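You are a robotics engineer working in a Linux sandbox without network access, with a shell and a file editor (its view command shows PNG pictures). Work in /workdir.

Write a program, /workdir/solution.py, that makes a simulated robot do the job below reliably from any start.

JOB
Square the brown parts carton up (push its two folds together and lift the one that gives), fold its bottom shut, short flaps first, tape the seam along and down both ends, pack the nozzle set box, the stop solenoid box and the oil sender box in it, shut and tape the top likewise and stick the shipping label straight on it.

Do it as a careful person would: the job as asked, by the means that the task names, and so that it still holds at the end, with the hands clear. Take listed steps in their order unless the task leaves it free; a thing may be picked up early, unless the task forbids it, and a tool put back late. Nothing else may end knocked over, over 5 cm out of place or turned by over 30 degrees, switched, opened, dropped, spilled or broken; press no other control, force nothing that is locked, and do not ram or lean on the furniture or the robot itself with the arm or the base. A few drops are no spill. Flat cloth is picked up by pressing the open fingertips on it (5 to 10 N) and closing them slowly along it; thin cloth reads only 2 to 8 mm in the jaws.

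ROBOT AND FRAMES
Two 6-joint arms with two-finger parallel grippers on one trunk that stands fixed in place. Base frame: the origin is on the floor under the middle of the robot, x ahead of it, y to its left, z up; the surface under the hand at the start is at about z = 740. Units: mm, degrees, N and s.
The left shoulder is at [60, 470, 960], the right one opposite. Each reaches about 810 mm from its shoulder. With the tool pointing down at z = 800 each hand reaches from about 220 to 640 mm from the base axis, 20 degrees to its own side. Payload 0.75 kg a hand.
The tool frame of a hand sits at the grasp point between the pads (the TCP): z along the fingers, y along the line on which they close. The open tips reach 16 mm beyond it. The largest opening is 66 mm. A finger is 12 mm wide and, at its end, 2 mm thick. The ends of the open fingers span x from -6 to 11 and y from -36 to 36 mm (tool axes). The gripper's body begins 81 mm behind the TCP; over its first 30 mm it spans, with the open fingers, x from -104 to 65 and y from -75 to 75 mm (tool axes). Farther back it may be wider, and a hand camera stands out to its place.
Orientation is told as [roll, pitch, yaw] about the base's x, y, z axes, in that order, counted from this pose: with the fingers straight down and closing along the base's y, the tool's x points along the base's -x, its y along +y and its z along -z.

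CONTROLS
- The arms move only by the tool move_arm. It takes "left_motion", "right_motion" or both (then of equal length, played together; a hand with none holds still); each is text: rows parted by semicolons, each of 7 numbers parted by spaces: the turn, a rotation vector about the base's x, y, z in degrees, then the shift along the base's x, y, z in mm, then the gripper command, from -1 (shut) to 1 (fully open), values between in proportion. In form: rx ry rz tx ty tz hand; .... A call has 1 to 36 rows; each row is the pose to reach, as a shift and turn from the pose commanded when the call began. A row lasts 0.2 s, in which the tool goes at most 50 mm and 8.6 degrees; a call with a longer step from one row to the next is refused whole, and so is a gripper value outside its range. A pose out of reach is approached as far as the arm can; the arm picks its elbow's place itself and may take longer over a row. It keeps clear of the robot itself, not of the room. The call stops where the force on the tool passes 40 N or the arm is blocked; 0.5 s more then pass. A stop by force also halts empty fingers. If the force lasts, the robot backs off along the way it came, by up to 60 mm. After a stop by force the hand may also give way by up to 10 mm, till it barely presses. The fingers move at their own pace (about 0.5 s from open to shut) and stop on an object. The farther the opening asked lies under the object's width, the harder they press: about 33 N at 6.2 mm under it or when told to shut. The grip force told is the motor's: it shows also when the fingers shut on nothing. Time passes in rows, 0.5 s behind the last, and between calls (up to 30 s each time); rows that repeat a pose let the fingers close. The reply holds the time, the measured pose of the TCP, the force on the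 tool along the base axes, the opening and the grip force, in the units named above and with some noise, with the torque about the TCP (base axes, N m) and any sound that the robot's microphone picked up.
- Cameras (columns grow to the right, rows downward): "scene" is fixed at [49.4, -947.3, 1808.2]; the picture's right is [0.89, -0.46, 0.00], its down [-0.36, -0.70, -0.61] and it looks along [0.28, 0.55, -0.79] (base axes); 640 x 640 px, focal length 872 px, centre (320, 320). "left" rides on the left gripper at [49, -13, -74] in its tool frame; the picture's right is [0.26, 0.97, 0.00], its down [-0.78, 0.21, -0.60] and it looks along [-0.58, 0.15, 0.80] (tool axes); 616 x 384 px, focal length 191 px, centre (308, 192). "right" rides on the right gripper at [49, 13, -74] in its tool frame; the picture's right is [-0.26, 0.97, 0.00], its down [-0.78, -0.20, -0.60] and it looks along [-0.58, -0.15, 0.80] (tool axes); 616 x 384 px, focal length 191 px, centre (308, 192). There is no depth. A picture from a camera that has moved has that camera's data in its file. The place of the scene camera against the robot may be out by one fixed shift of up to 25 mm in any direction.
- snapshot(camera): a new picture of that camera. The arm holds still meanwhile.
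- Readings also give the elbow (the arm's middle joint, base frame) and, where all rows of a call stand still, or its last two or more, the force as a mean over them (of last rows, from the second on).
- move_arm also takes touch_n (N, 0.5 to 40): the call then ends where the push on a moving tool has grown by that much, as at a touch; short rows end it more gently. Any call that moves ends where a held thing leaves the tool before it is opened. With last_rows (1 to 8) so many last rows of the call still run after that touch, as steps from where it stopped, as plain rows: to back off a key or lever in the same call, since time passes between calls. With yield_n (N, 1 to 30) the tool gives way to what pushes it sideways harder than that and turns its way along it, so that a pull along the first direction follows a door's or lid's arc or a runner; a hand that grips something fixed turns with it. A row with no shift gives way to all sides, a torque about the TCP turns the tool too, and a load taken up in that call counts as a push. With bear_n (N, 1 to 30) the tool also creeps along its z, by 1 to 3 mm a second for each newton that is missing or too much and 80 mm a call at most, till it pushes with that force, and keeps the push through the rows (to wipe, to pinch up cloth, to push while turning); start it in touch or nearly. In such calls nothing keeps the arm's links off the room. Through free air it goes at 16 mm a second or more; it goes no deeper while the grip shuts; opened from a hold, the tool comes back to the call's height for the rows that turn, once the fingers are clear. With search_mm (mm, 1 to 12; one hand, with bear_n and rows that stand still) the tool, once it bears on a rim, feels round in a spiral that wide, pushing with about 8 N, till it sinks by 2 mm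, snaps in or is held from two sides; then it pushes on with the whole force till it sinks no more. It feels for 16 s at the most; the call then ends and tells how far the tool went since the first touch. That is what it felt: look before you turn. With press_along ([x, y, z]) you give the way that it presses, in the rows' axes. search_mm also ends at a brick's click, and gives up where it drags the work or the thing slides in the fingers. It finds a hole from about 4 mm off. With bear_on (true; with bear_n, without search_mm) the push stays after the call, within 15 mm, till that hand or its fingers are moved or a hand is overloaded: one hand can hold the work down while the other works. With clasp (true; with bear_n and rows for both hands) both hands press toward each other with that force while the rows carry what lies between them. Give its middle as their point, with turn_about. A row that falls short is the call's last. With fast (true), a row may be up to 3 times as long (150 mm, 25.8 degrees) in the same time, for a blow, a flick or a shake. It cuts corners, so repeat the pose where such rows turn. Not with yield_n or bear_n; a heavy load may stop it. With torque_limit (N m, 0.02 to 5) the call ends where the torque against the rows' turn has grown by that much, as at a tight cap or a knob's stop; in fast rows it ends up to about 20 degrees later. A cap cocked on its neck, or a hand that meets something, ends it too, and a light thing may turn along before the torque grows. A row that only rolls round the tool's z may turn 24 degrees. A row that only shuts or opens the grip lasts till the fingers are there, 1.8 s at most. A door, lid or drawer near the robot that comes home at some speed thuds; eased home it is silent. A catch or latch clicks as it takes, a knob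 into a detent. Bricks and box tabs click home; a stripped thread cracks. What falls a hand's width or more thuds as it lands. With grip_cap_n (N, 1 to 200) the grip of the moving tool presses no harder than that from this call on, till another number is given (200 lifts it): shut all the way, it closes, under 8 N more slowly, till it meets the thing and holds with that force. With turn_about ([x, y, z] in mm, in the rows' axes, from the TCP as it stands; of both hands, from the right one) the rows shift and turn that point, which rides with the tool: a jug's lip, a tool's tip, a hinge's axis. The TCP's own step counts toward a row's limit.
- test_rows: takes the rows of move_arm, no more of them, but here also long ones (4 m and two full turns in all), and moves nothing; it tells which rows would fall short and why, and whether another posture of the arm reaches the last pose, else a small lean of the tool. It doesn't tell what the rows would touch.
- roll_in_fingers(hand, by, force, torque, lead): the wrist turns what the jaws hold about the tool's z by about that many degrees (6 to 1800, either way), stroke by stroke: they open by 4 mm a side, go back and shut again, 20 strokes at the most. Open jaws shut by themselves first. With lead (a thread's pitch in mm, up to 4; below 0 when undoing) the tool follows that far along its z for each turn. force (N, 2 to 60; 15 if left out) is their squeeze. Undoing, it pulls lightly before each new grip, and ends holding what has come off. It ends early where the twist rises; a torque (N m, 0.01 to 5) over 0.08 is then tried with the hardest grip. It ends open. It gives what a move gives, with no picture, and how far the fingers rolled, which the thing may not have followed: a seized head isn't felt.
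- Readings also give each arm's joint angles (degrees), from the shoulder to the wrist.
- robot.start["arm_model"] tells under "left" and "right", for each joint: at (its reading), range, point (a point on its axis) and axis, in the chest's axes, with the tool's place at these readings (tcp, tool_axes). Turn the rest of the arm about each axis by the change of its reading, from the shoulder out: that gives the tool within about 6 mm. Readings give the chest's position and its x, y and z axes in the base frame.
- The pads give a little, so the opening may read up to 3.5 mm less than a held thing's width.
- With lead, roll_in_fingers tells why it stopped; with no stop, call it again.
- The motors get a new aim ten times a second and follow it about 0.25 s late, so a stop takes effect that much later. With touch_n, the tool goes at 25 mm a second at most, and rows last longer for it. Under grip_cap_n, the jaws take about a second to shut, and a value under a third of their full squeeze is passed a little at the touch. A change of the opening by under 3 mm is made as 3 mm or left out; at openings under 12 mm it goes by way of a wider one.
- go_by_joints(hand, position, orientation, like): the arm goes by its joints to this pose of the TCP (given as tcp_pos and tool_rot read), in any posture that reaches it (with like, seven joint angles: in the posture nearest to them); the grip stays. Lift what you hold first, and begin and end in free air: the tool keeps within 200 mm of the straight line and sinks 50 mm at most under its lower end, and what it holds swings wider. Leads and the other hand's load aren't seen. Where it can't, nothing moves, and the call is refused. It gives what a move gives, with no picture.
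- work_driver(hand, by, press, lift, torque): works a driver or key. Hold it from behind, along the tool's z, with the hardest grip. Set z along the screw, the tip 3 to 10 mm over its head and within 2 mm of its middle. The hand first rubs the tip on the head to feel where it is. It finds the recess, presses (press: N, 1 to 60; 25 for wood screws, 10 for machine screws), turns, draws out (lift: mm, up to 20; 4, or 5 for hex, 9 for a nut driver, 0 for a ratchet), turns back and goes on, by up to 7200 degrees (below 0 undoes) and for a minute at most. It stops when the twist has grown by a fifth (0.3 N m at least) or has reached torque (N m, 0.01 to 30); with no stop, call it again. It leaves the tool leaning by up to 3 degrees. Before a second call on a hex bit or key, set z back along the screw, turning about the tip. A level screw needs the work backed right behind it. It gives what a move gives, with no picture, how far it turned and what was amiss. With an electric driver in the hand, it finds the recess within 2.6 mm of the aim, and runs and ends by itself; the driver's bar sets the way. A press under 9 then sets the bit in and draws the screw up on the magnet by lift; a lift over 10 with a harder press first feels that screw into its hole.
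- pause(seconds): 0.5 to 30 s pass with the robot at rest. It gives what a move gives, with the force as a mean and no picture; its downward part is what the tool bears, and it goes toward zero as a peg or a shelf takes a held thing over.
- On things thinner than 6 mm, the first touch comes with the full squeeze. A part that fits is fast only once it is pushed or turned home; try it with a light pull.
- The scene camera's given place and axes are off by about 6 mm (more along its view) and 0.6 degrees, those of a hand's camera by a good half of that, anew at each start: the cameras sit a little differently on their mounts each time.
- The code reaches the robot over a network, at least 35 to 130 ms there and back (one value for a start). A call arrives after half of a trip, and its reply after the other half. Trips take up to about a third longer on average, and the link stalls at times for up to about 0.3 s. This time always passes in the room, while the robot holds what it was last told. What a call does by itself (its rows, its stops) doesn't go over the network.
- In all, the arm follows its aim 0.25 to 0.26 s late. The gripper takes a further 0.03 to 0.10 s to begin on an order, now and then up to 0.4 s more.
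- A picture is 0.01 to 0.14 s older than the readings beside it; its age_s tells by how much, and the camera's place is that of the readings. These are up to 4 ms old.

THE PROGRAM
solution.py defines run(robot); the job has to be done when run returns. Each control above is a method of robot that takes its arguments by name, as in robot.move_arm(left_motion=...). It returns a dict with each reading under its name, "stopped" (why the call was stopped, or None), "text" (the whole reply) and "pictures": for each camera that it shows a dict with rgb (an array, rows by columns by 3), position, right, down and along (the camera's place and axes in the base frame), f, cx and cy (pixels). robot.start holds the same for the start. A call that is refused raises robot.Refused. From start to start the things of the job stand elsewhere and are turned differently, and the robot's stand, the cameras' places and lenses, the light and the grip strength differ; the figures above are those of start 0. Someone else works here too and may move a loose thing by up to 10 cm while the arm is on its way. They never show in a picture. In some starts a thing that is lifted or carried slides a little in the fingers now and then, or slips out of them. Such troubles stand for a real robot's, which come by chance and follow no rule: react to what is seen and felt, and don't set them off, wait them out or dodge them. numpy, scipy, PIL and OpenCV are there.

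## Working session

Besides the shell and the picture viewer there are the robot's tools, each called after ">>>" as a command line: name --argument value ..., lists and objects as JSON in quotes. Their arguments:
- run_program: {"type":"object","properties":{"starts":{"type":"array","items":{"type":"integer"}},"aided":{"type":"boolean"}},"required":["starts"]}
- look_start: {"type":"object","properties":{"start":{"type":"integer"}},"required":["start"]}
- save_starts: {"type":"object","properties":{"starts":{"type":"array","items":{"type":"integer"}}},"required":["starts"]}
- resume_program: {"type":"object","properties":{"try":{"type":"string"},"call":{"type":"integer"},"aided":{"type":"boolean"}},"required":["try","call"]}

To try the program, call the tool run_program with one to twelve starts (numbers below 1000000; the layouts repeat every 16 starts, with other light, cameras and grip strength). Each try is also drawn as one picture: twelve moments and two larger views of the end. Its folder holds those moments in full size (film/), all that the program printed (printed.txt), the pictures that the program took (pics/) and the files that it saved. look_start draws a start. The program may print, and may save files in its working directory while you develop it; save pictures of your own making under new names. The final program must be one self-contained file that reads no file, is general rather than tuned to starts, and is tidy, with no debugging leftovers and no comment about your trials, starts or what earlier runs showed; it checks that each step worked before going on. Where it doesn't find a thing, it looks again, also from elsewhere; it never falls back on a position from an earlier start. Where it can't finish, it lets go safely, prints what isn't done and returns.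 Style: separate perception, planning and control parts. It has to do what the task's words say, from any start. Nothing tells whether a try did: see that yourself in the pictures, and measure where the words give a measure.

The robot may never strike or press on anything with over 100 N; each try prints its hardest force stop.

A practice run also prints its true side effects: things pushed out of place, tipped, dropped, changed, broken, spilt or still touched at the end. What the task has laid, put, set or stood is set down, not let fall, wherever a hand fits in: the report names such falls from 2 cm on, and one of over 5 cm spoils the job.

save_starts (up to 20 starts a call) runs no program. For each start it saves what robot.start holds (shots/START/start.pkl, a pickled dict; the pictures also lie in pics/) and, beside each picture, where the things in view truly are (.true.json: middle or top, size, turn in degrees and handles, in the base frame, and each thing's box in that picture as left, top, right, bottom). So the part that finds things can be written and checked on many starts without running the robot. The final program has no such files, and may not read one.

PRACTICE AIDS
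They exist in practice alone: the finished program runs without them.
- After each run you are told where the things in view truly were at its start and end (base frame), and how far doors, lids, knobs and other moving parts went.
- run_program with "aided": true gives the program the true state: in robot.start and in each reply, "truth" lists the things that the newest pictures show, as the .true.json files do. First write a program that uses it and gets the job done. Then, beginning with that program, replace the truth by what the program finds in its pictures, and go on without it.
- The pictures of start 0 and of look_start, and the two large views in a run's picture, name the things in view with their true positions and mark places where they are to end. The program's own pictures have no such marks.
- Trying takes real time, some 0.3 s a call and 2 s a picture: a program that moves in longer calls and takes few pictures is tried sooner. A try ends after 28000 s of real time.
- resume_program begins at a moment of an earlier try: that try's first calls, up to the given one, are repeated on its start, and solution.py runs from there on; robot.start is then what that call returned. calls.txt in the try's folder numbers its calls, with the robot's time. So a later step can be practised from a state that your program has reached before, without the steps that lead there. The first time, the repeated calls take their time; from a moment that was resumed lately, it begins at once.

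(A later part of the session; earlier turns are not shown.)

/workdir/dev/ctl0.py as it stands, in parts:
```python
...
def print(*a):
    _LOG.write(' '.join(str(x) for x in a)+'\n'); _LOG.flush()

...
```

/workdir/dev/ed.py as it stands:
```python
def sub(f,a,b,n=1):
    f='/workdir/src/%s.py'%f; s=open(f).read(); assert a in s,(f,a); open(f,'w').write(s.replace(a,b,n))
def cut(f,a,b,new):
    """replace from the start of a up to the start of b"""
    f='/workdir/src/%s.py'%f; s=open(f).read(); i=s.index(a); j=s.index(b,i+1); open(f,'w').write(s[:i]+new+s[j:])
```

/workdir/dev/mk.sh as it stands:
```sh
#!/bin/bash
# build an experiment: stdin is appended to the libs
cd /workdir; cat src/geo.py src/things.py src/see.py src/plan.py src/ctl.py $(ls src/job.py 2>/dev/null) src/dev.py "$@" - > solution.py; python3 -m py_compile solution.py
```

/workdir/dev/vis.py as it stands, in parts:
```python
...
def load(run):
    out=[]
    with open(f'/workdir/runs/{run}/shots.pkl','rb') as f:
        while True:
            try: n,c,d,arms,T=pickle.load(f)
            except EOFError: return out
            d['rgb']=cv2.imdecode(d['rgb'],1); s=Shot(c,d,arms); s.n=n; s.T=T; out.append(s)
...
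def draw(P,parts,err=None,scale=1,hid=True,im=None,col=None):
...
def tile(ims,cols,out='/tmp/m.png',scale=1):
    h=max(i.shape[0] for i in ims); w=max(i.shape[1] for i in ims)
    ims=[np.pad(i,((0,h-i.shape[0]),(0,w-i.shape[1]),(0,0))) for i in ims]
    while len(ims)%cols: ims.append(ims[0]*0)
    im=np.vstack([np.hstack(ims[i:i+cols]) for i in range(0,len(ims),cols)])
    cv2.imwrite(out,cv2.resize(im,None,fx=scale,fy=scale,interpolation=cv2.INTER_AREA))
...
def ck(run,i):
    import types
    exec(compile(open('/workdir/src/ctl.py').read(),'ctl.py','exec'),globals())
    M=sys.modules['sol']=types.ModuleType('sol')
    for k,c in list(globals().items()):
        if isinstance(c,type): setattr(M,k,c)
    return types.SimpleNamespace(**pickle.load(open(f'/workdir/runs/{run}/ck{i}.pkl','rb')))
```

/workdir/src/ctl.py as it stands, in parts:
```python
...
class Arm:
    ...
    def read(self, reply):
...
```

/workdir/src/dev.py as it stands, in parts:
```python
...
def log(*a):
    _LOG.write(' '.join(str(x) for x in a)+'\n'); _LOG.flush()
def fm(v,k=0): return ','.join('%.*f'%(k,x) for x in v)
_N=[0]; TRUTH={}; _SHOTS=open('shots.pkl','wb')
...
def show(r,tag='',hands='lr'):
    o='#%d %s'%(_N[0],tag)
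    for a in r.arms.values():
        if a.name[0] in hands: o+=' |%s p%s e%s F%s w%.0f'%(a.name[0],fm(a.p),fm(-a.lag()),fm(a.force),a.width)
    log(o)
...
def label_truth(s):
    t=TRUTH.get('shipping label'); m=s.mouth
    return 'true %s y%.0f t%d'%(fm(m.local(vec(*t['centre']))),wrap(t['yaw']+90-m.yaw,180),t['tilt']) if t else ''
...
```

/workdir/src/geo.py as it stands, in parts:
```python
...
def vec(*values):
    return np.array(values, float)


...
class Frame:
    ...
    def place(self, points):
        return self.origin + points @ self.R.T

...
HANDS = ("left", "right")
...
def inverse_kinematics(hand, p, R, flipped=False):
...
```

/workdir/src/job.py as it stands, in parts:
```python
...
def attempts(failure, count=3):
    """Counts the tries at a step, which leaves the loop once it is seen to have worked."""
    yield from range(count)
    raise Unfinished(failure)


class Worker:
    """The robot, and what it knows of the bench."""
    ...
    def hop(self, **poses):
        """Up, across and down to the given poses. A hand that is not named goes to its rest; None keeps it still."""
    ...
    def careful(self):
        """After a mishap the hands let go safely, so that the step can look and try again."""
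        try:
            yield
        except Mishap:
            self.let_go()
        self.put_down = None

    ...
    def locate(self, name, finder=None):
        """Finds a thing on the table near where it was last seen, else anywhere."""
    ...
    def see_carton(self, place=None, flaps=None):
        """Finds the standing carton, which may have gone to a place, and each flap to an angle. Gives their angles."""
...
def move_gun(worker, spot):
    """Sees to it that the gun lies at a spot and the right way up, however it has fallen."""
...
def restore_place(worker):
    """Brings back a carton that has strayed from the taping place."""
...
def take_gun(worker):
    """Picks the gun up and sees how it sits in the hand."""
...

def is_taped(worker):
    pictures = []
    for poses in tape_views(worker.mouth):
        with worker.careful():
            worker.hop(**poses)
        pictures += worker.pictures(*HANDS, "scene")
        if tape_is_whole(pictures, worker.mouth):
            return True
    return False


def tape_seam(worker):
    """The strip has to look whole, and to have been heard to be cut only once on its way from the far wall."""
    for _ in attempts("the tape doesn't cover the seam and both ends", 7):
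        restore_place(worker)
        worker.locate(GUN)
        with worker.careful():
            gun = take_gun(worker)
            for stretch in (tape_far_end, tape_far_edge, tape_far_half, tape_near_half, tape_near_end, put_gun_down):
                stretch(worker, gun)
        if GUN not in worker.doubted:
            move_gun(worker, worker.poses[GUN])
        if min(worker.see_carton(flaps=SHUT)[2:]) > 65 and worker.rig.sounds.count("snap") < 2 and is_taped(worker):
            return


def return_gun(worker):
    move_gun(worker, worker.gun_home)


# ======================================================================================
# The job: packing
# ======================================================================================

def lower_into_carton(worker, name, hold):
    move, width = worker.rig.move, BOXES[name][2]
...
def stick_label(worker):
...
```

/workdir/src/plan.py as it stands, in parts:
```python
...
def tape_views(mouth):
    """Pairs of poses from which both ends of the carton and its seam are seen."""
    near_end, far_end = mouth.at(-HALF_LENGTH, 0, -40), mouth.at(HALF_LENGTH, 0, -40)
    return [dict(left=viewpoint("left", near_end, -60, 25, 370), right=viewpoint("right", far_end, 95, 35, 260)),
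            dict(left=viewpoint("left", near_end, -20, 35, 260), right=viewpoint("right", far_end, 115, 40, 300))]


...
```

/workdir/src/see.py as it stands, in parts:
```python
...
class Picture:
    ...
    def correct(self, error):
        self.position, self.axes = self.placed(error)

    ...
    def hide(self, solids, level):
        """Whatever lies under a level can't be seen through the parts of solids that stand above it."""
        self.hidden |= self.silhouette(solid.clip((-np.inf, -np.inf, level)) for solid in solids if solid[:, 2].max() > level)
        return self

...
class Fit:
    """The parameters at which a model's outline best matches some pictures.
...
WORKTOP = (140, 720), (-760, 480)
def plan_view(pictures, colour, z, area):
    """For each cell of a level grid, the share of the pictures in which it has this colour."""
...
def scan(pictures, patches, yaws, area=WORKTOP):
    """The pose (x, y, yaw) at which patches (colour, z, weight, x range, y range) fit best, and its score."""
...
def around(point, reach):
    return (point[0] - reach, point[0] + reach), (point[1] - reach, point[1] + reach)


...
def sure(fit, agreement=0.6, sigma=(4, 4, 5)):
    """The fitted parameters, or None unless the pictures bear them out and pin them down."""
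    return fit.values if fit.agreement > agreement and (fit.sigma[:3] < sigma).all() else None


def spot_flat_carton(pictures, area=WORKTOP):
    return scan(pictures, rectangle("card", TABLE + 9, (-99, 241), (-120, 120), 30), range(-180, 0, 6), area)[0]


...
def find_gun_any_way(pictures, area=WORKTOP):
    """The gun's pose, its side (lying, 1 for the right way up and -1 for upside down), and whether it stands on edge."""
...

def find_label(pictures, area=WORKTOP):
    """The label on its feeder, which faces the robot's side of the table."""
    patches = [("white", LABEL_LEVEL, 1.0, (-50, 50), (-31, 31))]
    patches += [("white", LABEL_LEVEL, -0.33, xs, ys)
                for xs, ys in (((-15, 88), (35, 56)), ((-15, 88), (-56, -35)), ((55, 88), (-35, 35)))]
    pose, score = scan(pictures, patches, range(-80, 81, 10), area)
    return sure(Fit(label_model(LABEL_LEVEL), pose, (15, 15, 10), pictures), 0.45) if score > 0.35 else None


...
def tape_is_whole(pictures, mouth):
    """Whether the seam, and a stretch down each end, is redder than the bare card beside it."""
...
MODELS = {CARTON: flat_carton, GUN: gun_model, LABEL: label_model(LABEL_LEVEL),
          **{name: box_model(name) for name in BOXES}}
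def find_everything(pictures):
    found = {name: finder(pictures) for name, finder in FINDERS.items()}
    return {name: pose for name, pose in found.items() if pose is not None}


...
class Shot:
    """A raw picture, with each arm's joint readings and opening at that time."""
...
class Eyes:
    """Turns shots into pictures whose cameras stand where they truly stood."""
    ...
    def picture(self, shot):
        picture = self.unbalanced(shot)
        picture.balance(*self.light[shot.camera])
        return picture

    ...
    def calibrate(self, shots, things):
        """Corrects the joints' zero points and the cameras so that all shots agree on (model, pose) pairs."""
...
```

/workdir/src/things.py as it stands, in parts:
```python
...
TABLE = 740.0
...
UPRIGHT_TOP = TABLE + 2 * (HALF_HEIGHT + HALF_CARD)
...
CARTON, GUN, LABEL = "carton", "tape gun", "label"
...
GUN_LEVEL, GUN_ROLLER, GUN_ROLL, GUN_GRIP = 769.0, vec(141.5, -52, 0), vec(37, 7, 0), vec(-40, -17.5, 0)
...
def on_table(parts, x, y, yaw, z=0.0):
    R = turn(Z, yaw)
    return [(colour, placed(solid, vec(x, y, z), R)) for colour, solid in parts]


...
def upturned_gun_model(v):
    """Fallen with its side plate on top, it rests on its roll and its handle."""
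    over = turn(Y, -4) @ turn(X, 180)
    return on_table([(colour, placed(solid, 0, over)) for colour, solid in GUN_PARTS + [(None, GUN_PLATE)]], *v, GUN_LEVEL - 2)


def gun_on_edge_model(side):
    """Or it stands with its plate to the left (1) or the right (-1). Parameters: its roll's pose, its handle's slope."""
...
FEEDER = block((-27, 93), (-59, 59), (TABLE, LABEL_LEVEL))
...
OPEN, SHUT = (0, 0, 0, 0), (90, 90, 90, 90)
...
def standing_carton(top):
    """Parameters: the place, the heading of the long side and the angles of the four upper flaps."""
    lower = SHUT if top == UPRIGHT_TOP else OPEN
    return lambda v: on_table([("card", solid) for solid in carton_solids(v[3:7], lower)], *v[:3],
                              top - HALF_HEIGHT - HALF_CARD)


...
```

```bash
cd /workdir && grep -n "def inverse_kinematics" -A3 src/geo.py; grep -n "def nearest_joints" -A3 src/geo.py; cat > dev/raw.py <<'EOF'
exec(open('/workdir/dev/vis.py').read())
MOUNT={'left':(vec(49,-13,-74),np.array([[0.26,0.97,0],[-0.78,0.21,-0.6],[-0.58,0.15,0.8]])),'right':(vec(49,13,-74),np.array([[-0.26,0.97,0],[-0.78,-0.2,-0.6],[-0.58,-0.15,0.8]]))}
def raw(run):
    fs=sorted(glob.glob(f'/workdir/runs/{run}/pics/*.png'),key=lambda f:int(os.path.basename(f).split('_')[0]))
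    G=[[]]
    for f in fs:
        n,c=os.path.basename(f)[:-4].split('_'); n=int(n)
        if G[-1] and n-G[-1][-1][0]>1: G.append([])
        d=json.load(open(f[:-4]+'.json')); d['rgb']=cv2.imread(f)[:,:,::-1].copy(); G[-1].append((n,c,d))
    arms={}; out=[]
    for g in G:
        for n,c,d in g:
            if c in HANDS:
                A=np.array([d['right'],d['down'],d['along']]); u,_,v=np.linalg.svd(A.T@MOUNT[c][1]); R=u@v
                arms[c]=(inverse_kinematics(c,vec(*d['position'])-R@MOUNT[c][0],R),66.)
        for n,c,d in g:
            s=Shot(c,d,dict(arms)); s.n=n; out.append(s)
    return out
def calibrated(S):
    shots=[s for s in S if 0<s.n<=21]; eyes=Eyes(shots)
    eyes.calibrate(shots,[(flat_carton,spot_flat_carton([eyes.picture(s) for s in shots]))])
    found=find_everything([eyes.picture(s) for s in shots])
    fit=eyes.calibrate(shots,[(MODELS[n],p) for n,p in found.items()])
    return eyes,dict(zip(found,fit.values.reshape(-1,3))),fit.agreement
EOF
python - <<'EOF'
exec(open('/workdir/dev/raw.py').read())
S=raw('185_start2010'); eyes,poses,ag=calibrated(S); print(poses,ag)
st=vec(361.5,-66.5,-20,90,90,90,90)
def screened(P):
    parts=on_table([(None,FEEDER)],*poses[LABEL])+standing_carton(UPRIGHT_TOP)(st)
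    return [p.hide([s for _,s in parts],793) for p in P]
pickle.dump(1,open('/tmp/x','wb'))
ims=[]
for a,b in ((536,554),(556,574),(576,594)):
    P=screened([eyes.picture(s) for s in S if a<=s.n<=b])
    patches=[("blue", GUN_LEVEL, 0.5, (-148, -50), (7, 28)), ("card", GUN_LEVEL, 0.5, (0, 80), (-58, -30))]
    pose,score=scan(P,patches,range(0,360,8)); f=Fit(upturned_gun_model,pose,(30,30,15),P)
    print('up',pose,score,f.values,f.agreement,f.sigma)
    f2=Fit(upturned_gun_model,vec(563,-245,-11),(30,30,15),P); print('  from truth',f2.values,f2.agreement,f2.sigma)
    print('  any',find_gun_any_way(P))
    if not ims:
        ims=[cv2.resize(np.dstack([plan_view(P,'blue',GUN_LEVEL,WORKTOP),plan_view(P,'card',GUN_LEVEL,WORKTOP)*.6,plan_view(P,'card',GUN_LEVEL,WORKTOP)]).transpose(1,0,2)[::-1,::-1]*255,None,fx=2,fy=2).astype(np.uint8)]
        ims+=[draw(P[i],upturned_gun_model(f2.values),f2.errors[i])[:384] for i in (4,6,8,10,12)]
tile(ims,2)
EOF
```

```text
124:def inverse_kinematics(hand, p, R, flipped=False):
125-    def corner(a, b, opposite):
126-        return math.acos(max(-1.0, min(1.0, (a * a + b * b - opposite * opposite) / (2 * a * b))))
127-
147:def nearest_joints(hand, p, R, near):
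148-    options = [near + wrap(inverse_kinematics(hand, p, R, flipped) - near) for flipped in (False, True)]
149-    return min(options, key=lambda q: np.abs(q - near).sum())
150-
{'carton': array([ 408.9, -201.2,  -91.1]), 'tape gun': array([ 423.4, -538.9,   -1.5]), 'label': array([484.8, 113.2,  34.4]), 'nozzle set box': array([308.3, 135.8, 121.4]), 'stop solenoid box': array([359.9,   7.3, 154.2]), 'oil sender box': array([559.1,  -3.5, 101.4])} 0.9450035945363048
up [ 380. -180.  168.] 0.9576942920684814 [ 386.  -180.9  170.2] 0.49691358024691357 [1.6 1.7 0.8]
  from truth [ 555.6 -249.6  -12.6] 0.7319587628865979 [1.1 1.  0.3]
  any None
up [ 368. -176.  168.] 0.9728863835334778 [ 383.5 -179.9  170.1] 0.4811320754716981 [1.7 1.8 0.9]
  from truth [ 555.9 -249.2  -12.6] 0.7459349593495935 [1.1 1.  0.3]
  any None
up [ 372. -176.  168.] 0.965920090675354 [ 381.8 -178.8  169.4] 0.5299401197604791 [1.7 2.  1. ]
  from truth [ 556.  -249.1  -12.3] 0.7270955165692008 [1.1 1.  0.4]
  any None
```

View /tmp/m.png

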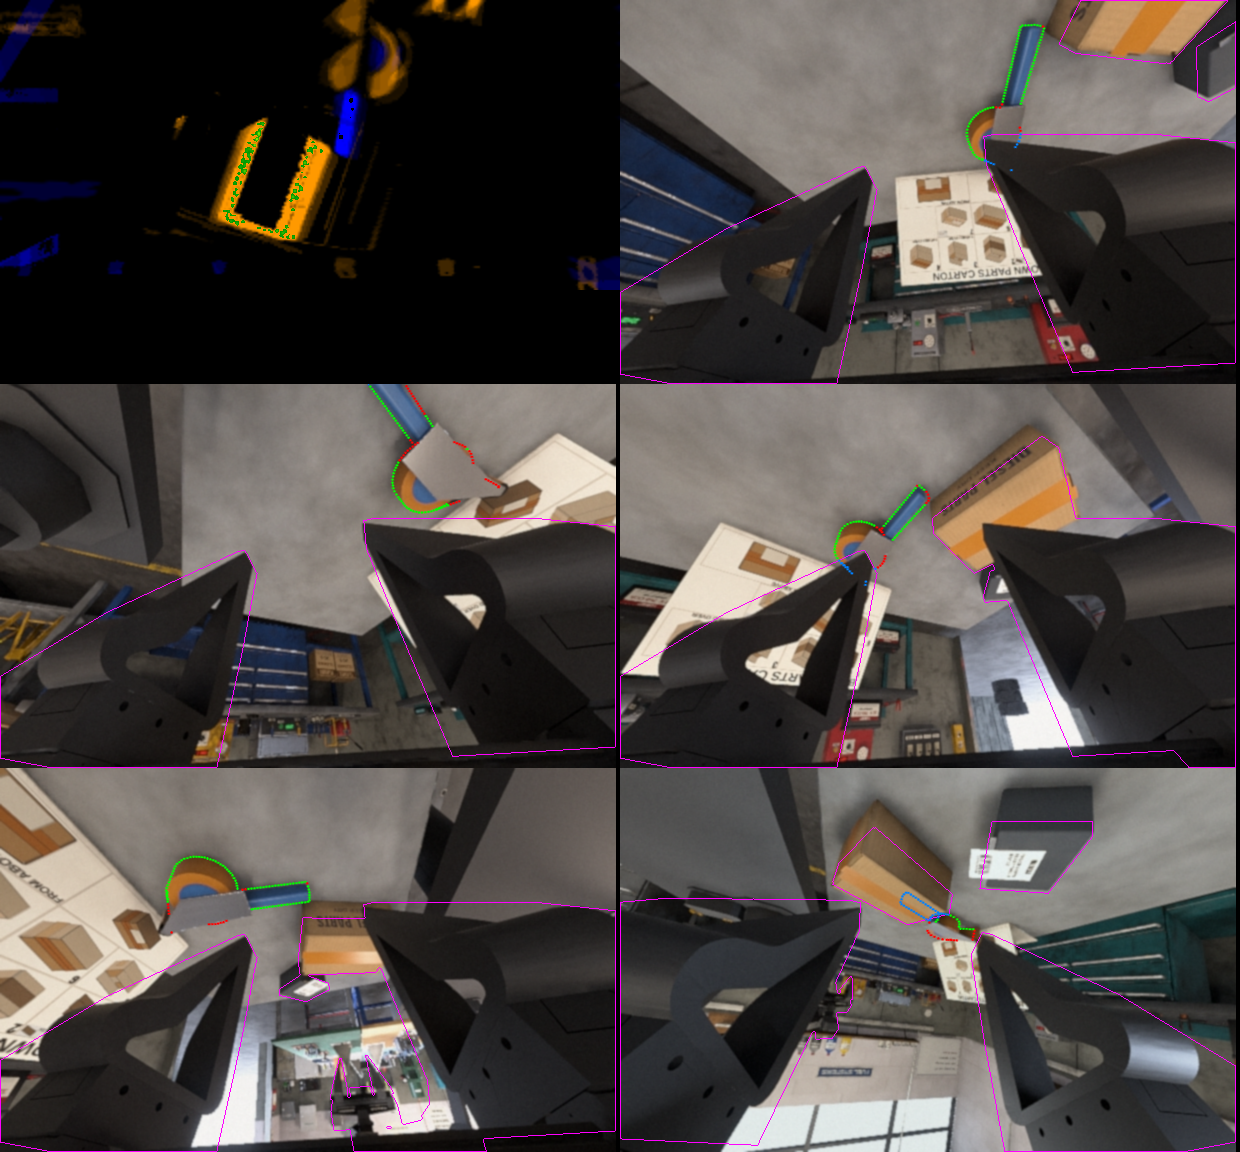

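```bash
cd /workdir && cp -r src src_bak_185 && grep -H "locate tape" runs/1[5-8]*/log.txt | grep -E ",-1,[01] |,1,1 |,-1 " | cut -c1-110; ls runs/*/shots.pkl | wc -l; ls runs/17[5-9]*/shots.pkl runs/18*/shots.pkl runs/166*/shots.pkl; grep -n "find_gun\|find_upturned" src/*.py | cut -c1-150; grep -n "def is_handy" -B12 -A50 src/plan.py
```

```text
runs/153_start59/log.txt:#202 locate tape 409,-615,-1 err 0,-3,-1
runs/153_start59/log.txt:#317 locate tape 417,-615,-1,1 err 1,-2,-1
runs/158_start106/log.txt:#514 locate tape 457,-535,1,1 err -2,0,0
runs/158_start106/log.txt:#590 locate tape 457,-535,1,1 err -2,0,0
runs/158_start115/log.txt:#163 locate tape 433,-388,-1 err -6,-5,0
runs/160_start138/log.txt:#183 locate tape 426,-538,-1 err -3,-2,1
runs/160_start139/log.txt:#496 locate tape 424,-612,-1,1 err -2,4,1
runs/163_start128/log.txt:#427 locate tape 463,-586,-1 err 4,0,2
runs/165_start128/log.txt:#427 locate tape 463,-586,-1 err 4,0,2
runs/175_start176/log.txt:#216 locate tape 452,-584,-1 err 1,-0,1
runs/175_start176/log.txt:#280 locate tape 462,-584,-1,1 err 1,-0,1
runs/175_start176/log.txt:#517 locate tape 467,-585,-1,1 err 2,2,2
runs/175_start187/log.txt:#569 locate tape 426,-624,1,1 err 0,-3,3
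runs/175_start187/log.txt:#640 locate tape 426,-624,1,1 err 0,-3,3
runs/181_start177/log.txt:#419 locate tape 504,-543,13,1,1 err 36,2,-1
runs/181_start177/log.txt:#430 locate tape 465,-447,43,1,1 err 30,20,-2
runs/181_start177/log.txt:#440 locate tape 385,-387,73,1,1 err 14,31,-1
runs/181_start177/log.txt:#450 locate tape 289,-376,102,1,1 err -4,33,-1
runs/181_start177/log.txt:#460 locate tape 394,-373,71,1,1 err 15,32,0
runs/181_start177/log.txt:#470 locate tape 296,-360,100,1,1 err -3,33,-1
runs/181_start177/log.txt:#480 locate tape 402,-360,69,1,1 err 17,32,-1
runs/182_start128/log.txt:#458 locate tape 521,-331,152,-1,1 err -30,18,1
runs/182_start128/log.txt:#472 locate tape 492,-429,194,-1,1 err -32,-9,1
runs/183_start177/log.txt:#419 locate tape 505,-543,13,1,1 err 37,2,-1
199
runs/166_start162/shots.pkl
runs/166_start163/shots.pkl
runs/166_start165/shots.pkl
runs/166_start167/shots.pkl
runs/166_start172/shots.pkl
runs/166_start174/shots.pkl
runs/175_start176/shots.pkl
runs/175_start177/shots.pkl
runs/175_start181/shots.pkl
runs/175_start183/shots.pkl
runs/175_start185/shots.pkl
runs/175_start187/shots.pkl
runs/176_start181/shots.pkl
runs/177_start187/shots.pkl
runs/178_start181/shots.pkl
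runs/179_start181/shots.pkl
runs/180_start181/shots.pkl
runs/181_start177/shots.pkl
runs/182_start128/shots.pkl
runs/183_start177/shots.pkl
src/job.py:333:        side, on_edge = worker.locate(GUN, find_gun_any_way)[3:]
src/see.py:338:def find_gun(pictures, area=WORKTOP):
src/see.py:345:def find_upturned_gun(pictures, area=WORKTOP):
src/see.py:351:def find_gun_any_way(pictures, area=WORKTOP):
src/see.py:353:    for side, finder in ((1, find_gun), (-1, find_upturned_gun)):
src/see.py:357:    return find_gun_on_edge(pictures, area)
src/see.py:360:def find_gun_on_edge(pictures, area):
src/see.py:442:FINDERS = {CARTON: find_flat_carton, GUN: find_gun, LABEL: find_label,
409-    """The gun's pose, turned about its handle just enough that the wrist never straightens on the way down to it."""
410-    def turned(angle):
411-        about = Frame(on_bench(pose).place(GUN_GRIP), pose[2] + angle)
412-        return vec(*about.place(-GUN_GRIP)[:2], about.yaw)
413-
414-    def awkwardness(angle):
415-        joints = np.abs([inverse_kinematics("right", *gun_grip(turned(angle), lift=lift)[:2]) for lift in range(-10, 121, 10)])
416-        return 10 * max(0.0, 7 - joints[:, 4].min()) + 3 * max(0.0, joints[:, 5].max() - 166)
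417-
418-    return turned(cheapest(range(-16, 17, 2), abs, awkwardness)[0])
419-
420-
421:def is_handy(pose, room):
422-    """Whether the gun, lying the right way up, can be taken in the grip in which it is used."""
423-    grips = [gun_grip(handy(pose), back) for back in (0, 60)]
424-    return max(strain("right", grip) + crowding(hand_points(grip), room, 5) for grip in grips) < 40
425-
426-
427-def tail_grip(pose, side, lean, back=0.0):
428-    """Across the end of the handle. Once the gun hangs from there, its plate is towards the back of the hand."""
429-    swing, pitch, roll = lean
430-    R = turn(on_bench(pose).x, roll) @ facing(pose[2] + 90 - 90 * side + swing, pitch)
431-    level = GUN_LEVEL - TIP - 2 + 2 * side + 20 * abs(sin(roll))
432-    return on_bench(pose, level).at(GUN_TAIL, side * GUN_GRIP[1]) - back * R[:, 2], R, 50
433-
434-
435-def tail_lean(pose, side, room):
436-    def trouble(lean):
437-        grips = [tail_grip(pose, side, lean, back) for back in (0, 60)]
438-        return sum(strain("right", grip) + 2 * crowding(hand_points(grip), room, 10) for grip in grips)
439-
440-    leans = product((-20, 0, 20), range(-30, 31, 10), range(-30, 31, 10))
441-    return cheapest(leans, lambda lean: 0.5 * abs(lean[0]) + 0.2 * abs(lean[1] + 10) + 0.4 * abs(lean[2]), trouble)[0]
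442-
443-
444-def laying_way(spot):
445-    """The hanging gun meets the table with its nose, and the hand draws the handle back and down round that."""
446-    def pose(rise):
447-        R = facing(spot[2], 8 + 0.45 * rise)
448-        return on_bench(spot).at(GUN_NOSE - length * cos(rise), GUN_GRIP[1], length * sin(rise)) + TIP * R[:, 2], R, 0
449-
450-    length = GUN_NOSE - GUN_TAIL
451-    return [pose(rise) for rise in (90, 75, 60, 45, 30, 15, 5)]
452-
453-
454-def roll_grip(pose, sense, flip, tilt, back=0.0, opening=FULL_OPENING):
455-    """Astride the roll of a gun that stands on edge, tilted over with it to the left (sense 1) or the right (-1)."""
456-    bench = on_bench(pose)
457-    R = turn(bench.x, -sense * tilt)
458-    return bench.at(0, sense * 27) + R @ bench.R @ vec(0, -sense * 27, 86 + back), R @ facing(pose[2] + flip), opening
459-
460-
461-def tipping_plan(pose, side, room):
462-    """The sense, flip and tilt with which to lay that gun over: on to its plate, if there is room for that."""
463-    def trouble(plan):
464-        grips = [roll_grip(pose, *plan[:2], tilt, back) for tilt in (0, plan[2] / 2, plan[2]) for back in (0, 60)]
465-        lying = on_bench(pose).place(filled([block((-190, 115), (0, plan[0] * 140), (25,))]))
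466-        return crowding(lying, room) + sum(strain("right", grip) + 2 * crowding(hand_points(grip), room) for grip in grips)
467-
468-    plans = product((side, -side), (0, 180), (60, 45))
469-    return cheapest(plans, lambda plan: 30 * (plan[0] != side) + 60 - plan[2], trouble)[0]
470-
471-
```

```bash
cd /workdir && python - <<'EOF'
exec(open('/workdir/dev/ed.py').read())
cut('see','def find_gun(pictures','def find_label(pictures','''def gun_fits(pictures, area, side, on_edge):
    """Fits of the gun in one of the ways in which it can lie. Card beside its handle can pass for its roll, so the best
    pose that faces the other way is tried as well."""
    if on_edge:
        model, slopes = gun_on_edge_model(side), [(7,)] if side > 0 else [(20,), (0,)]
        patches = [("blue", TABLE + 35, 0.5, (-170, -70), (-12, 12)), ("card", TABLE + 80, 0.5, (-40, 40), (-20, 20))]
    elif side > 0:
        model, slopes = gun_model, [()]
        patches = [("blue", GUN_LEVEL, 0.4, (-148, -28), (-28, -7)), ("blue", GUN_LEVEL + 26, 0.3, (14, 60), (-16, 30)),
                   ("card", GUN_LEVEL + 12, 0.4, (-15, 89), (-45, 59))]
    else:
        model, slopes = upturned_gun_model, [()]
        patches = [("blue", GUN_LEVEL, 0.5, (-148, -50), (7, 28)), ("card", GUN_LEVEL, 0.5, (0, 80), (-58, -30))]
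    best = scan(pictures, patches, range(0, 360, 8), area)
    other = scan(pictures, patches, (best[0][2] + np.arange(96, 268, 8)) % 360, area)
    return [Fit(model, vec(*pose, *slope), (30, 30, 15, 10)[:3 + on_edge], pictures)
            for pose, score in (best, other) if score > 0.4 for slope in slopes]


def find_gun_any_way(pictures, area=WORKTOP, lies=((1, False), (-1, False), (1, True), (-1, True))):
    """The gun's pose, its side (lying, 1 for the right way up and -1 for upside down), and whether it stands on edge."""
    found = []
    for side, on_edge in lies:
        for fit in gun_fits(pictures, area, side, on_edge):
            pose = sure(fit, 0.5, 8) if on_edge else sure(fit)
            if pose is not None:
                found.append((sum(fit.matched) * fit.agreement, vec(*pose[:3], side, on_edge)))
    return max(found, key=lambda pair: pair[0])[1] if found else None


def find_gun(pictures, area=WORKTOP):
    found = find_gun_any_way(pictures, area, [(1, False)])
    return None if found is None else found[:3]


''')
EOF
cat > dev/gun_cases.py <<'EOF'
exec(open('/workdir/dev/vis.py').read())
import re
def cases(run):
    L=open(f'/workdir/runs/{run}/log.txt').read().split('\n'); k=None; out=[]
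    for l in L:
        m=re.match(r'== ck(\d+)',l)
        if m: k=int(m[1])
        m=re.match(r'#(\d+) locate tape (\S+)',l)
        if m and k: out.append((k,int(m[1]),m[2]))
    return out
def hyp(P,area):
    o=[]
    for side,e in ((1,False),(-1,False),(1,True),(-1,True)):
        o.append('/'.join('%d:%.2f'%(sum(f.matched),f.agreement) for f in gun_fits(P,area,side,e)))
    return ' | '.join(o)
def pics(w,S,n,k=3):
    parts=on_table([(None,FEEDER)],*w.poses[LABEL])
    if w.standing is not None: parts+=standing_carton(w.top)(w.standing)
    return [w.eyes.picture(s).hide([x for _,x in parts],793) for s in [s for s in S if s.n<=n][-k:]]
EOF
grep -H "locate tape" runs/1[3-8]*/log.txt | awk '{split($4,a,","); if ((length(a)==4 && a[4]==-1) || (length(a)==5 && (a[4]==-1 || a[5]==1))) print}' | cut -c1-90; grep -l "lay_hanging\|hang_gun" runs/1[3-8]*/log.txt | head -20
```

```text
runs/138_start31/log.txt:#443 locate tape 524,-425,218,-1 err -1,-1,-0
runs/139_start47/log.txt:#492 locate tape 651,-309,257,-1 err 1,-4,-1
runs/139_start47/log.txt:#525 locate tape 645,-306,257,-1 err 0,-5,-1
runs/181_start177/log.txt:#419 locate tape 504,-543,13,1,1 err 36,2,-1
runs/181_start177/log.txt:#430 locate tape 465,-447,43,1,1 err 30,20,-2
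runs/181_start177/log.txt:#440 locate tape 385,-387,73,1,1 err 14,31,-1
runs/181_start177/log.txt:#450 locate tape 289,-376,102,1,1 err -4,33,-1
runs/181_start177/log.txt:#460 locate tape 394,-373,71,1,1 err 15,32,0
runs/181_start177/log.txt:#470 locate tape 296,-360,100,1,1 err -3,33,-1
runs/181_start177/log.txt:#480 locate tape 402,-360,69,1,1 err 17,32,-1
runs/182_start128/log.txt:#458 locate tape 521,-331,152,-1,1 err -30,18,1
runs/182_start128/log.txt:#472 locate tape 492,-429,194,-1,1 err -32,-9,1
runs/183_start177/log.txt:#419 locate tape 505,-543,13,1,1 err 37,2,-1
runs/139_start47/log.txt
```

```bash
cd /workdir && cat > /tmp/t1.py <<'EOF'
exec(open('/workdir/dev/gun_cases.py').read())
exec(open('/workdir/dev/raw.py').read())
S=raw('185_start2010'); eyes,poses,ag=calibrated(S)
st=vec(361.5,-66.5,-20,90,90,90,90)
parts=on_table([(None,FEEDER)],*poses[LABEL])+standing_carton(UPRIGHT_TOP)(st)
for a,b,area in ((524,526,around(poses[GUN],180)),(524,534,around(poses[GUN],180)),(536,554,WORKTOP),(556,574,WORKTOP),(576,594,WORKTOP)):
    P=[eyes.picture(s).hide([s for _,s in parts],793) for s in S if a<=s.n<=b]; t=time.process_time()
    r=find_gun_any_way(P,area); print('2010',a,r,'%.1fs'%(time.process_time()-t),hyp(P,area))
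for run,ns in (('138_start31',[443]),('139_start47',[492,525]),('181_start177',[419,440,450]),('182_start128',[458,472])):
    S=load(run)
    for k,n,res in cases(run):
        if n in ns:
            try: w=ck(run,k)
            except Exception as e: print(run,e); continue
            tr=[s.T for s in S if s.n<=n and 'blue tape gun' in s.T][-1]['blue tape gun']
            for cnt,area in ((3,around(tr['centre'],180)),(14,WORKTOP)):
                P=pics(w,S,n,cnt); print(run,n,res,cnt,find_gun_any_way(P,area),hyp(P,area))
EOF
cat > /tmp/t2.py <<'EOF'
exec(open('/workdir/dev/gun_cases.py').read())
for d in sorted(glob.glob('/workdir/runs/166_*')+glob.glob('/workdir/runs/175_*')+glob.glob('/workdir/runs/159_*')):
    run=os.path.basename(d); S=load(run); o=[]
    for k,n,res in cases(run)[1:4:2]:
        w=ck(run,k+(k==5)*0); tr=[s.T for s in S if s.n<=n and 'blue tape gun' in s.T][-1]['blue tape gun']
        P=pics(w,S,n); area=around(tr['centre'],180); t=time.process_time(); r=find_gun_any_way(P,area); t=time.process_time()-t
        print(run,n,res,r,'%.1fs'%t,hyp(P,area),flush=True)
EOF
python /tmp/t1.py > /tmp/o1 2>&1 & python /tmp/t2.py > /tmp/o2 2>&1; wait; cat /tmp/o1; cut -c1-170 /tmp/o2
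```

```text
2010 524 None 0.8s  |  |  | 
2010 524 None 0.9s  |  |  | 
2010 536 [ 555.6 -249.6  347.4   -1.     0. ] 5.7s 148:0.25/161:0.25 | 161:0.50/356:0.73 | 143:0.38/160:0.33 | 102:0.23/104:0.25/133:0.29/129:0.28
2010 556 [ 555.9 -249.2  347.4   -1.     0. ] 6.1s 167:0.30/174:0.27 | 153:0.48/366:0.75 | 130:0.35/148:0.30 | 104:0.25/100:0.24/140:0.30/130:0.28
2010 576 [ 555.9 -249.1  347.7   -1.     0. ] 5.8s 177:0.33/189:0.29 | 177:0.53/374:0.73 | 141:0.37/161:0.32 | 111:0.26/115:0.26/148:0.31/151:0.31
138_start31 443 524,-425,218,-1 3 [ 523.6 -425.8  217.7   -1.     0. ]  | 86:0.61/11:0.08 | 40:0.22 | 26:0.15/36:0.24
138_start31 443 524,-425,218,-1 14 [ 523.8 -425.2  217.9   -1.     0. ] 279:0.33 | 444:0.76/16:0.05 | 181:0.31/154:0.22 | 130:0.24/118:0.22/208:0.32/212:0.32
139_start47 492 651,-309,257,-1 3 [ 651.  -309.5  257.3   -1.     0. ] 68:0.33 | 105:0.70/18:0.12 | 31:0.18/20:0.22 | 25:0.16/27:0.17/25:0.28/29:0.34
139_start47 492 651,-309,257,-1 14 [ 651.4 -308.7  257.2   -1.     0. ] 267:0.34 | 458:0.80/28:0.10 | 158:0.25/139:0.33 | 112:0.19/102:0.18/117:0.28/110:0.29
139_start47 525 645,-306,257,-1 3 [ 645.3 -305.9  256.7   -1.     0. ] 56:0.29 | 99:0.76/15:0.11 | 16:0.14/16:0.12 | 22:0.19/23:0.19/20:0.14/15:0.12
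139_start47 525 645,-306,257,-1 14 [ 646.1 -306.5  256.3   -1.     0. ] 221:0.29/163:0.21 | 433:0.68/47:0.07 | 169:0.25/39:0.07 | 77:0.12/126:0.23/12:0.02/59:0.16
181_start177 419 504,-543,13,1,1 3 [ 504.4 -543.3   12.7    1.     1. ] 55:0.22 | 37:0.21/62:0.63 | 155:0.76/36:0.21 | 108:0.52/108:0.53/31:0.19/35:0.21
181_start177 419 504,-543,13,1,1 14 [ 504.4 -543.3   12.7    1.     1. ] 39:0.16 | 36:0.20/0:0.00 | 156:0.76/52:0.50 | 110:0.53/109:0.53/43:0.51/22:0.25
181_start177 440 385,-387,73,1,1 3 [ 385.2 -387.1   73.3    1.     1. ] 86:0.34 | 40:0.20/58:0.68 | 146:0.80/53:0.29 | 124:0.66/120:0.62/43:0.27/48:0.28
181_start177 440 385,-387,73,1,1 14 None 40:0.16/16:0.07 | 21:0.21/27:0.08 | 26:0.11/31:0.14 | 12:0.05/42:0.17/31:0.12/37:0.15
181_start177 450 289,-376,102,1,1 3 [ 288.8 -376.1  101.8    1.     1. ] 61:0.29/43:0.37 | 28:0.15/29:0.47 | 114:0.78/19:0.12 | 77:0.58/71:0.52/23:0.15/25:0.16
181_start177 450 289,-376,102,1,1 14 None 43:0.17/16:0.07 | 34:0.25/8:0.01 | 16:0.07/28:0.14 | 16:0.08/36:0.14/26:0.11/38:0.17
182_start128 458 521,-331,152,-1,1 3 None 102:0.46/54:0.21 | 57:0.31/24:0.15 | 28:0.16/32:0.19 | 21:0.13/39:0.24/35:0.19/35:0.19
182_start128 458 521,-331,152,-1,1 14 [ 520.6 -331.2  152.1   -1.     1. ] 260:0.29 | 115:0.18/93:0.32 | 293:0.43/70:0.10 | 510:0.75/511:0.75/97:0.14/98:0.14
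182_start128 472 492,-429,194,-1,1 3 [ 491.2 -429.8  194.1   -1.     1. ] 74:0.30 | 39:0.23/15:0.08 | 55:0.31/28:0.17 | 109:0.69/109:0.69/41:0.25/40:0.24
182_start128 472 492,-429,194,-1,1 14 None 6:0.02 | 82:0.10/78:0.21 | 10:0.03/76:0.08 | 1:0.00/7:0.03/147:0.16/117:0.13
159_start117 229 463,-392,-4,1 [ 463.2 -392.2   -4.     1.     0. ] 1.0s 147:0.86/63:0.42 | 74:0.57/58:0.35 | 80:0.55/23:0.16 | 48:0.32/48:0.32/15:0.12/22:0.14
159_start117 460 473,-391,-4,1 [ 472.5 -390.7   -4.1    1.     0. ] 1.1s 155:0.83/66:0.38 | 66:0.49/63:0.36 | 74:0.51/19:0.15 | 39:0.22/38:0.21/18:0.17/15:0.14
159_start118 223 463,-503,342,1 [ 463.3 -502.9  341.7    1.     0. ] 1.0s 146:0.85/72:0.41 | 71:0.53/49:0.31 | 68:0.48/49:0.38 | 36:0.25/34:0.23/36:0.29/18:0.13
159_start118 454 474,-501,341,1 [ 474.4 -501.3  341.3    1.     0. ] 1.0s 160:0.88/77:0.41 | 74:0.53/52:0.31 | 72:0.48/50:0.42 | 26:0.18/22:0.17/36:0.30/24:0.19
159_start119 85 459,-533,11,1 [ 459.  -533.    10.8    1.     0. ] 1.0s 120:0.83/48:0.36 | 52:0.44/19:0.15 | 41:0.35/18:0.17 | 53:0.42/36:0.29/20:0.19/17:0.14
159_start119 257 467,-532,11,1 [ 467.4 -531.6   11.     1.     0. ] 1.0s 117:0.84/44:0.34 | 48:0.43/20:0.17 | 60:0.50/41:0.46 | 36:0.30/30:0.25/35:0.50/24:0.29
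159_start121 202 483,-486,345,1 [ 483.  -486.4  344.9    1.     0. ] 1.1s 118:0.86/47:0.33 | 53:0.43/51:0.36 | 75:0.64/18:0.17 | 40:0.30/37:0.28/18:0.22/14:0.15
159_start121 422 495,-487,345,1 [ 495.4 -486.8  344.8    1.     0. ] 1.1s 119:0.86/49:0.36 | 50:0.42/51:0.34 | 61:0.53/5:0.05 | 38:0.32/32:0.27/6:0.05/10:0.10
159_start125 87 434,-521,4,1 [ 433.8 -521.     3.7    1.     0. ] 1.1s 170:0.80/78:0.40 | 73:0.41/15:0.10 | 70:0.46/52:0.40 | 43:0.26/44:0.26/46:0.45/30:0.19
159_start125 251 445,-520,4,1 [ 445.3 -520.1    3.8    1.     0. ] 1.1s 163:0.78/76:0.40 | 79:0.45/14:0.10 | 73:0.48/49:0.39 | 51:0.30/48:0.27/41:0.41/21:0.13
159_start126 236 479,-550,16,1 [ 479.3 -549.7   16.5    1.     0. ] 1.1s 156:0.86/86:0.45 | 63:0.45/46:0.55 | 61:0.42/41:0.51 | 40:0.24/38:0.23/31:0.46/27:0.33
159_start126 507 474,-549,18,1 [ 473.9 -548.7   17.9    1.     0. ] 1.2s 163:0.84/74:0.38 | 62:0.44/45:0.49 | 64:0.44/41:0.45 | 40:0.23/41:0.24/33:0.42/9:0.09
166_start162 187 436,-551,58,1 [ 435.5 -550.8   57.8    1.     0. ] 1.1s 116:0.65/62:0.33 | 14:0.13/29:0.52 | 49:0.40/31:0.38 | 34:0.25/37:0.26/27:0.39/20:0.22
166_start162 383 406,-511,30 [ 405.6 -510.8   29.7    1.     0. ] 1.1s 140:0.75/67:0.36 | 56:0.43/36:0.44 | 43:0.35/35:0.44 | 56:0.42/26:0.18/26:0.36/24:0.30
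166_start163 317 446,-386,-4,1 None 0.9s  | 15:0.16/10:0.09 |  | 
166_start163 552 456,-386,-5,1 [ 455.8 -385.8   -5.5    1.     0. ] 1.1s 185:0.86/73:0.34 | 24:0.17/70:0.34 | 93:0.50/24:0.19 | 45:0.24/47:0.24/33:0.26/33:0.25
166_start167 84 456,-526,10,1 [ 456.2 -526.2   10.2    1.     0. ] 1.1s 153:0.85/52:0.32 | 66:0.46/66:0.43 | 23:0.21/87:0.58 | 22:0.22/17:0.14/55:0.33/14:0.10
166_start167 229 468,-521,11,1 [ 467.7 -520.9   10.7    1.     0. ] 1.1s 141:0.85/45:0.31 | 62:0.46/63:0.42 | 85:0.57/66:0.45 | 50:0.34/24:0.16/42:0.31/21:0.14
166_start172 260 457,-522,32,1 [ 457.6 -521.7   31.5    1.     0. ] 1.1s 130:0.71/44:0.36 | 76:0.47/67:0.53 | 75:0.49/18:0.20 | 63:0.38/60:0.36/18:0.22/17:0.21
166_start172 490 463,-518,31,1 [ 463.4 -518.    31.1    1.     0. ] 1.2s 130:0.74/49:0.38 | 58:0.39/61:0.48 | 73:0.50/24:0.25 | 54:0.34/54:0.34/17:0.20/19:0.23
166_start174 239 481,-550,16,1 None 0.9s  | 16:0.25/1:0.01 |  | 
166_start174 472 491,-549,15,1 [ 490.7 -548.8   15.3    1.     0. ] 1.2s 186:0.86/95:0.45 | 78:0.49/50:0.50 | 57:0.35/46:0.49 | 45:0.28/43:0.26/30:0.36/11:0.09
175_start176 280 462,-584,-1,1 [ 462.  -584.4   -0.7    1.     0. ] 1.1s 151:0.73/53:0.32 | 76:0.44/82:0.38 | 101:0.55/12:0.13 | 56:0.30/57:0.31/18:0.22/18:0.21
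175_start176 517 467,-585,-1,1 [ 466.8 -585.    -0.5    1.     0. ] 1.1s 138:0.73/47:0.35 | 69:0.44/71:0.33 | 85:0.50/19:0.17 | 52:0.30/36:0.25/19:0.18/18:0.17
175_start177 211 459,-362,309,1 [ 458.8 -362.1  308.9    1.     0. ] 1.1s 163:0.66/90:0.38 | 84:0.45/51:0.44 | 81:0.40/43:0.29 | 64:0.34/68:0.36/35:0.24/27:0.20
175_start177 415 507,-519,342 [ 506.9 -518.9  342.     1.     0. ] 1.1s 231:0.79/101:0.42 | 100:0.47/88:0.35 | 114:0.48/80:0.39 | 71:0.29/64:0.26/55:0.24/32:0.14
175_start181 230 470,-393,-4,1 [ 470.3 -392.6   -3.5    1.     0. ] 1.0s 230:0.87/92:0.37 | 97:0.49/88:0.38 | 129:0.58/20:0.12 | 80:0.34/77:0.33/26:0.15/24:0.14
175_start181 321 490,-390,-3,1 [ 489.8 -389.8   -3.1    1.     0. ] 1.1s 226:0.86/93:0.41 | 96:0.49/89:0.40 | 126:0.56/21:0.13 | 79:0.34/53:0.23/25:0.15/26:0.15
175_start183 92 457,-530,10,1 [ 457.5 -530.7   10.4    1.     0. ] 1.1s 120:0.83/49:0.30 | 50:0.40/14:0.11 | 43:0.37/45:0.44 | 51:0.42/40:0.34/33:0.41/19:0.21
175_start183 239 465,-530,10,1 [ 465.3 -530.1   10.3    1.     0. ] 1.2s 130:0.87/56:0.34 | 51:0.42/11:0.09 | 62:0.52/42:0.44 | 39:0.33/27:0.23/34:0.49/24:0.28
175_start185 209 482,-489,344,1 [ 482.4 -489.1  344.3    1.     0. ] 1.1s 164:0.86/70:0.37 | 16:0.13/64:0.40 | 92:0.58/19:0.15 | 43:0.27/44:0.27/34:0.26/28:0.22
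175_start185 484 492,-491,343,1 [ 492.1 -491.2  343.1    1.     0. ] 1.1s 160:0.86/75:0.39 | 16:0.11/57:0.35 | 21:0.16/77:0.52 | 37:0.25/22:0.20/42:0.27/22:0.17
175_start187 252 415,-617,2,1 [ 414.8 -617.     2.3    1.     0. ] 1.1s 145:0.70/62:0.30 | 71:0.42/53:0.41 | 78:0.45/19:0.17 | 49:0.26/52:0.27/27:0.19/23:0.17
175_start187 487 418,-621,2,1 [ 418.  -620.7    1.6    1.     0. ] 1.1s 142:0.69/65:0.38 | 64:0.38/57:0.40 | 73:0.44/27:0.20 | 48:0.26/53:0.28/25:0.19/27:0.20
```

```bash
cd /workdir && python - <<'EOF'
exec(open('/workdir/dev/ed.py').read())
cut('see','def find_gun_any_way(pictures','def find_gun(pictures','''def find_gun_any_way(pictures, area=WORKTOP, ways=((1, False), (-1, False), (1, True), (-1, True))):
    """The gun's pose, its side (lying, 1 for the right way up and -1 for upside down), and whether it stands on edge."""
    fits = {fit: way for way in ways for fit in gun_fits(pictures, area, *way)}
    if not fits:
        return None
    best = max(fits, key=lambda fit: sum(fit.matched) * fit.agreement)
    side, on_edge = fits[best]
    pose = sure(best, 0.5, 8) if on_edge else sure(best, 0.55)
    return None if pose is None else vec(*pose[:3], side, on_edge)


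''')
cut('job','def is_taped(worker)','def return_gun(worker)','''def is_taped(worker):
    """The flaps have to be shut, and the strip has to look whole and to have been heard to be cut only once."""
    if min(worker.see_carton(flaps=SHUT)[2:]) < 65 or worker.rig.sounds.count("snap") > 1:
        return False
    pictures = []
    for poses in tape_views(worker.mouth):
        with worker.careful():
            worker.hop(**poses)
        pictures += worker.pictures(*HANDS, "scene")
        if tape_is_whole(pictures, worker.mouth):
            return True
    return False


def tape_seam(worker):
    """A gun that has fallen is put back in its place. If that fails with the top taped, the label can still go on."""
    for _ in attempts("the tape doesn't cover the seam and both ends", 7):
        restore_place(worker)
        worker.locate(GUN)
        with worker.careful():
            gun = take_gun(worker)
            for stretch in (tape_far_end, tape_far_edge, tape_far_half, tape_near_half, tape_near_end, put_gun_down):
                stretch(worker, gun)
        try:
            if GUN not in worker.doubted:
                move_gun(worker, worker.poses[GUN])
        except Unfinished:
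            if worker.top == UPRIGHT_TOP and is_taped(worker):
                return
            raise
        if is_taped(worker):
            return


''')
EOF
cat > /tmp/t3.py <<'EOF'
exec(open('/workdir/dev/gun_cases.py').read())
old={}; exec(''.join(open('/workdir/src_bak_185/%s.py'%n).read() for n in ('geo','things','see')),old)
for run,nn in (('166_start163',317),('166_start174',239)):
    S=load(run)
    for k,n,res in cases(run):
        if n==nn:
            w=ck(run,k); tr=[(s.n,s.T['blue tape gun']['centre']) for s in S if s.n<=n and 'blue tape gun' in s.T][-1]
            P=pics(w,S,n); area=around(tr[1],180); print(run,k,tr,[s.n for s in S if s.n<=n][-9:],'old',old['find_gun_any_way'](P,area),'new',find_gun_any_way(P,area))
            for c in (6,9,14): print('   ',c,find_gun_any_way(pics(w,S,n,c),area))
EOF
python /tmp/t3.py; grep -B6 "#317 locate" runs/166_start163/log.txt | cut -c1-120; python /tmp/t1.py 2>&1 | cut -c1-90
```

```text
166_start163 5 (272, [493.0, -114.0, 1128.0]) [254, 255, 264, 265, 271, 272, 315, 316, 317] old None new None
    6 None
    9 None
    14 None
166_start174 5 (197, [491.0, -124.0, 1131.0]) [179, 180, 189, 190, 196, 197, 237, 238, 239] old None new None
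    6 None
    9 None
    14 None
  SND#288 rip, rip
  SND#290 rip
#294 press r lag10 depth24 F9
  SND#295 rip
  SND#296 snap
  DIP r 18,-20,120,-16,48,29 > -40,-5,104,29,90,-107 1029/1005/1030 locate
#317 locate tape 446,-386,-4,1 err -47,-272,-74
2010 524 None 0.9s  |  |  | 
2010 524 None 0.9s  |  |  | 
2010 536 [ 555.6 -249.6  347.4   -1.     0. ] 5.4s 148:0.25/161:0.25 | 161:0.50/356:0.73 |
2010 556 [ 555.9 -249.2  347.4   -1.     0. ] 5.4s 167:0.30/174:0.27 | 153:0.48/366:0.75 |
2010 576 [ 555.9 -249.1  347.7   -1.     0. ] 5.4s 177:0.33/189:0.29 | 177:0.53/374:0.73 |
138_start31 443 524,-425,218,-1 3 [ 523.6 -425.8  217.7   -1.     0. ]  | 86:0.61/11:0.08 
138_start31 443 524,-425,218,-1 14 [ 523.8 -425.2  217.9   -1.     0. ] 279:0.33 | 444:0.7
139_start47 492 651,-309,257,-1 3 [ 651.  -309.5  257.3   -1.     0. ] 68:0.33 | 105:0.70/
139_start47 492 651,-309,257,-1 14 [ 651.4 -308.7  257.2   -1.     0. ] 267:0.34 | 458:0.8
139_start47 525 645,-306,257,-1 3 [ 645.3 -305.9  256.7   -1.     0. ] 56:0.29 | 99:0.76/1
139_start47 525 645,-306,257,-1 14 [ 646.1 -306.5  256.3   -1.     0. ] 221:0.29/163:0.21 
181_start177 419 504,-543,13,1,1 3 [ 504.4 -543.3   12.7    1.     1. ] 55:0.22 | 37:0.21/
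181_start177 419 504,-543,13,1,1 14 [ 504.4 -543.3   12.7    1.     1. ] 39:0.16 | 36:0.20
181_start177 440 385,-387,73,1,1 3 [ 385.2 -387.1   73.3    1.     1. ] 86:0.34 | 40:0.20/
181_start177 440 385,-387,73,1,1 14 None 40:0.16/16:0.07 | 21:0.21/27:0.08 | 26:0.11/31:0.
181_start177 450 289,-376,102,1,1 3 [ 288.8 -376.1  101.8    1.     1. ] 61:0.29/43:0.37 |
181_start177 450 289,-376,102,1,1 14 None 43:0.17/16:0.07 | 34:0.25/8:0.01 | 16:0.07/28:0.
182_start128 458 521,-331,152,-1,1 3 None 102:0.46/54:0.21 | 57:0.31/24:0.15 | 28:0.16/32:
182_start128 458 521,-331,152,-1,1 14 [ 520.6 -331.2  152.1   -1.     1. ] 260:0.29 | 115:
182_start128 472 492,-429,194,-1,1 3 [ 491.2 -429.8  194.1   -1.     1. ] 74:0.30 | 39:0.2
182_start128 472 492,-429,194,-1,1 14 None 6:0.02 | 82:0.10/78:0.21 | 10:0.03/76:0.08 | 1:
```

```bash
cd /workdir && python - <<'EOF'
exec(open('/workdir/dev/raw.py').read())
S=raw('185_start2010'); eyes,poses,ag=calibrated(S)
pickle.dump((eyes.__dict__,{k:poses[k] for k in (CARTON,GUN,LABEL)}),open('/workdir/dev/w2010.pkl','wb')); print(eyes.offsets)
EOF
dev/mk.sh <<'EOF'
def run(robot):
    w=Worker(robot); e,w.poses=pickle.load(open('/workdir/dev/w2010.pkl','rb')); _N[0]=487
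    w.eyes=Eyes.__new__(Eyes); w.eyes.__dict__.update(e)
    for hand,arm in w.rig.arms.items(): arm.correct(w.eyes.offsets[hand])
    w.standing=vec(356,-69,-20,90,90,90,90); w.gun_home=w.poses[GUN]; w.taping_place=w.packing_place=w.standing[:3]
    show(w.rig,'begin'); log(fm(w.right.joints))
    try:
        move_gun(w,w.poses[GUN]); log('taped',is_taped(w)); stick_label(w); log(label_truth(w)); return_gun(w); w.hop()
    except Exception: log(traceback.format_exc()[-900:])
EOF
```

```text
{'left': array([-0.8,  0.9, -0.1,  2.9,  0.9, -1.8]), 'right': array([ 0.6,  0.8,  0.7, -2. ,  0.4, -1.6])}
```

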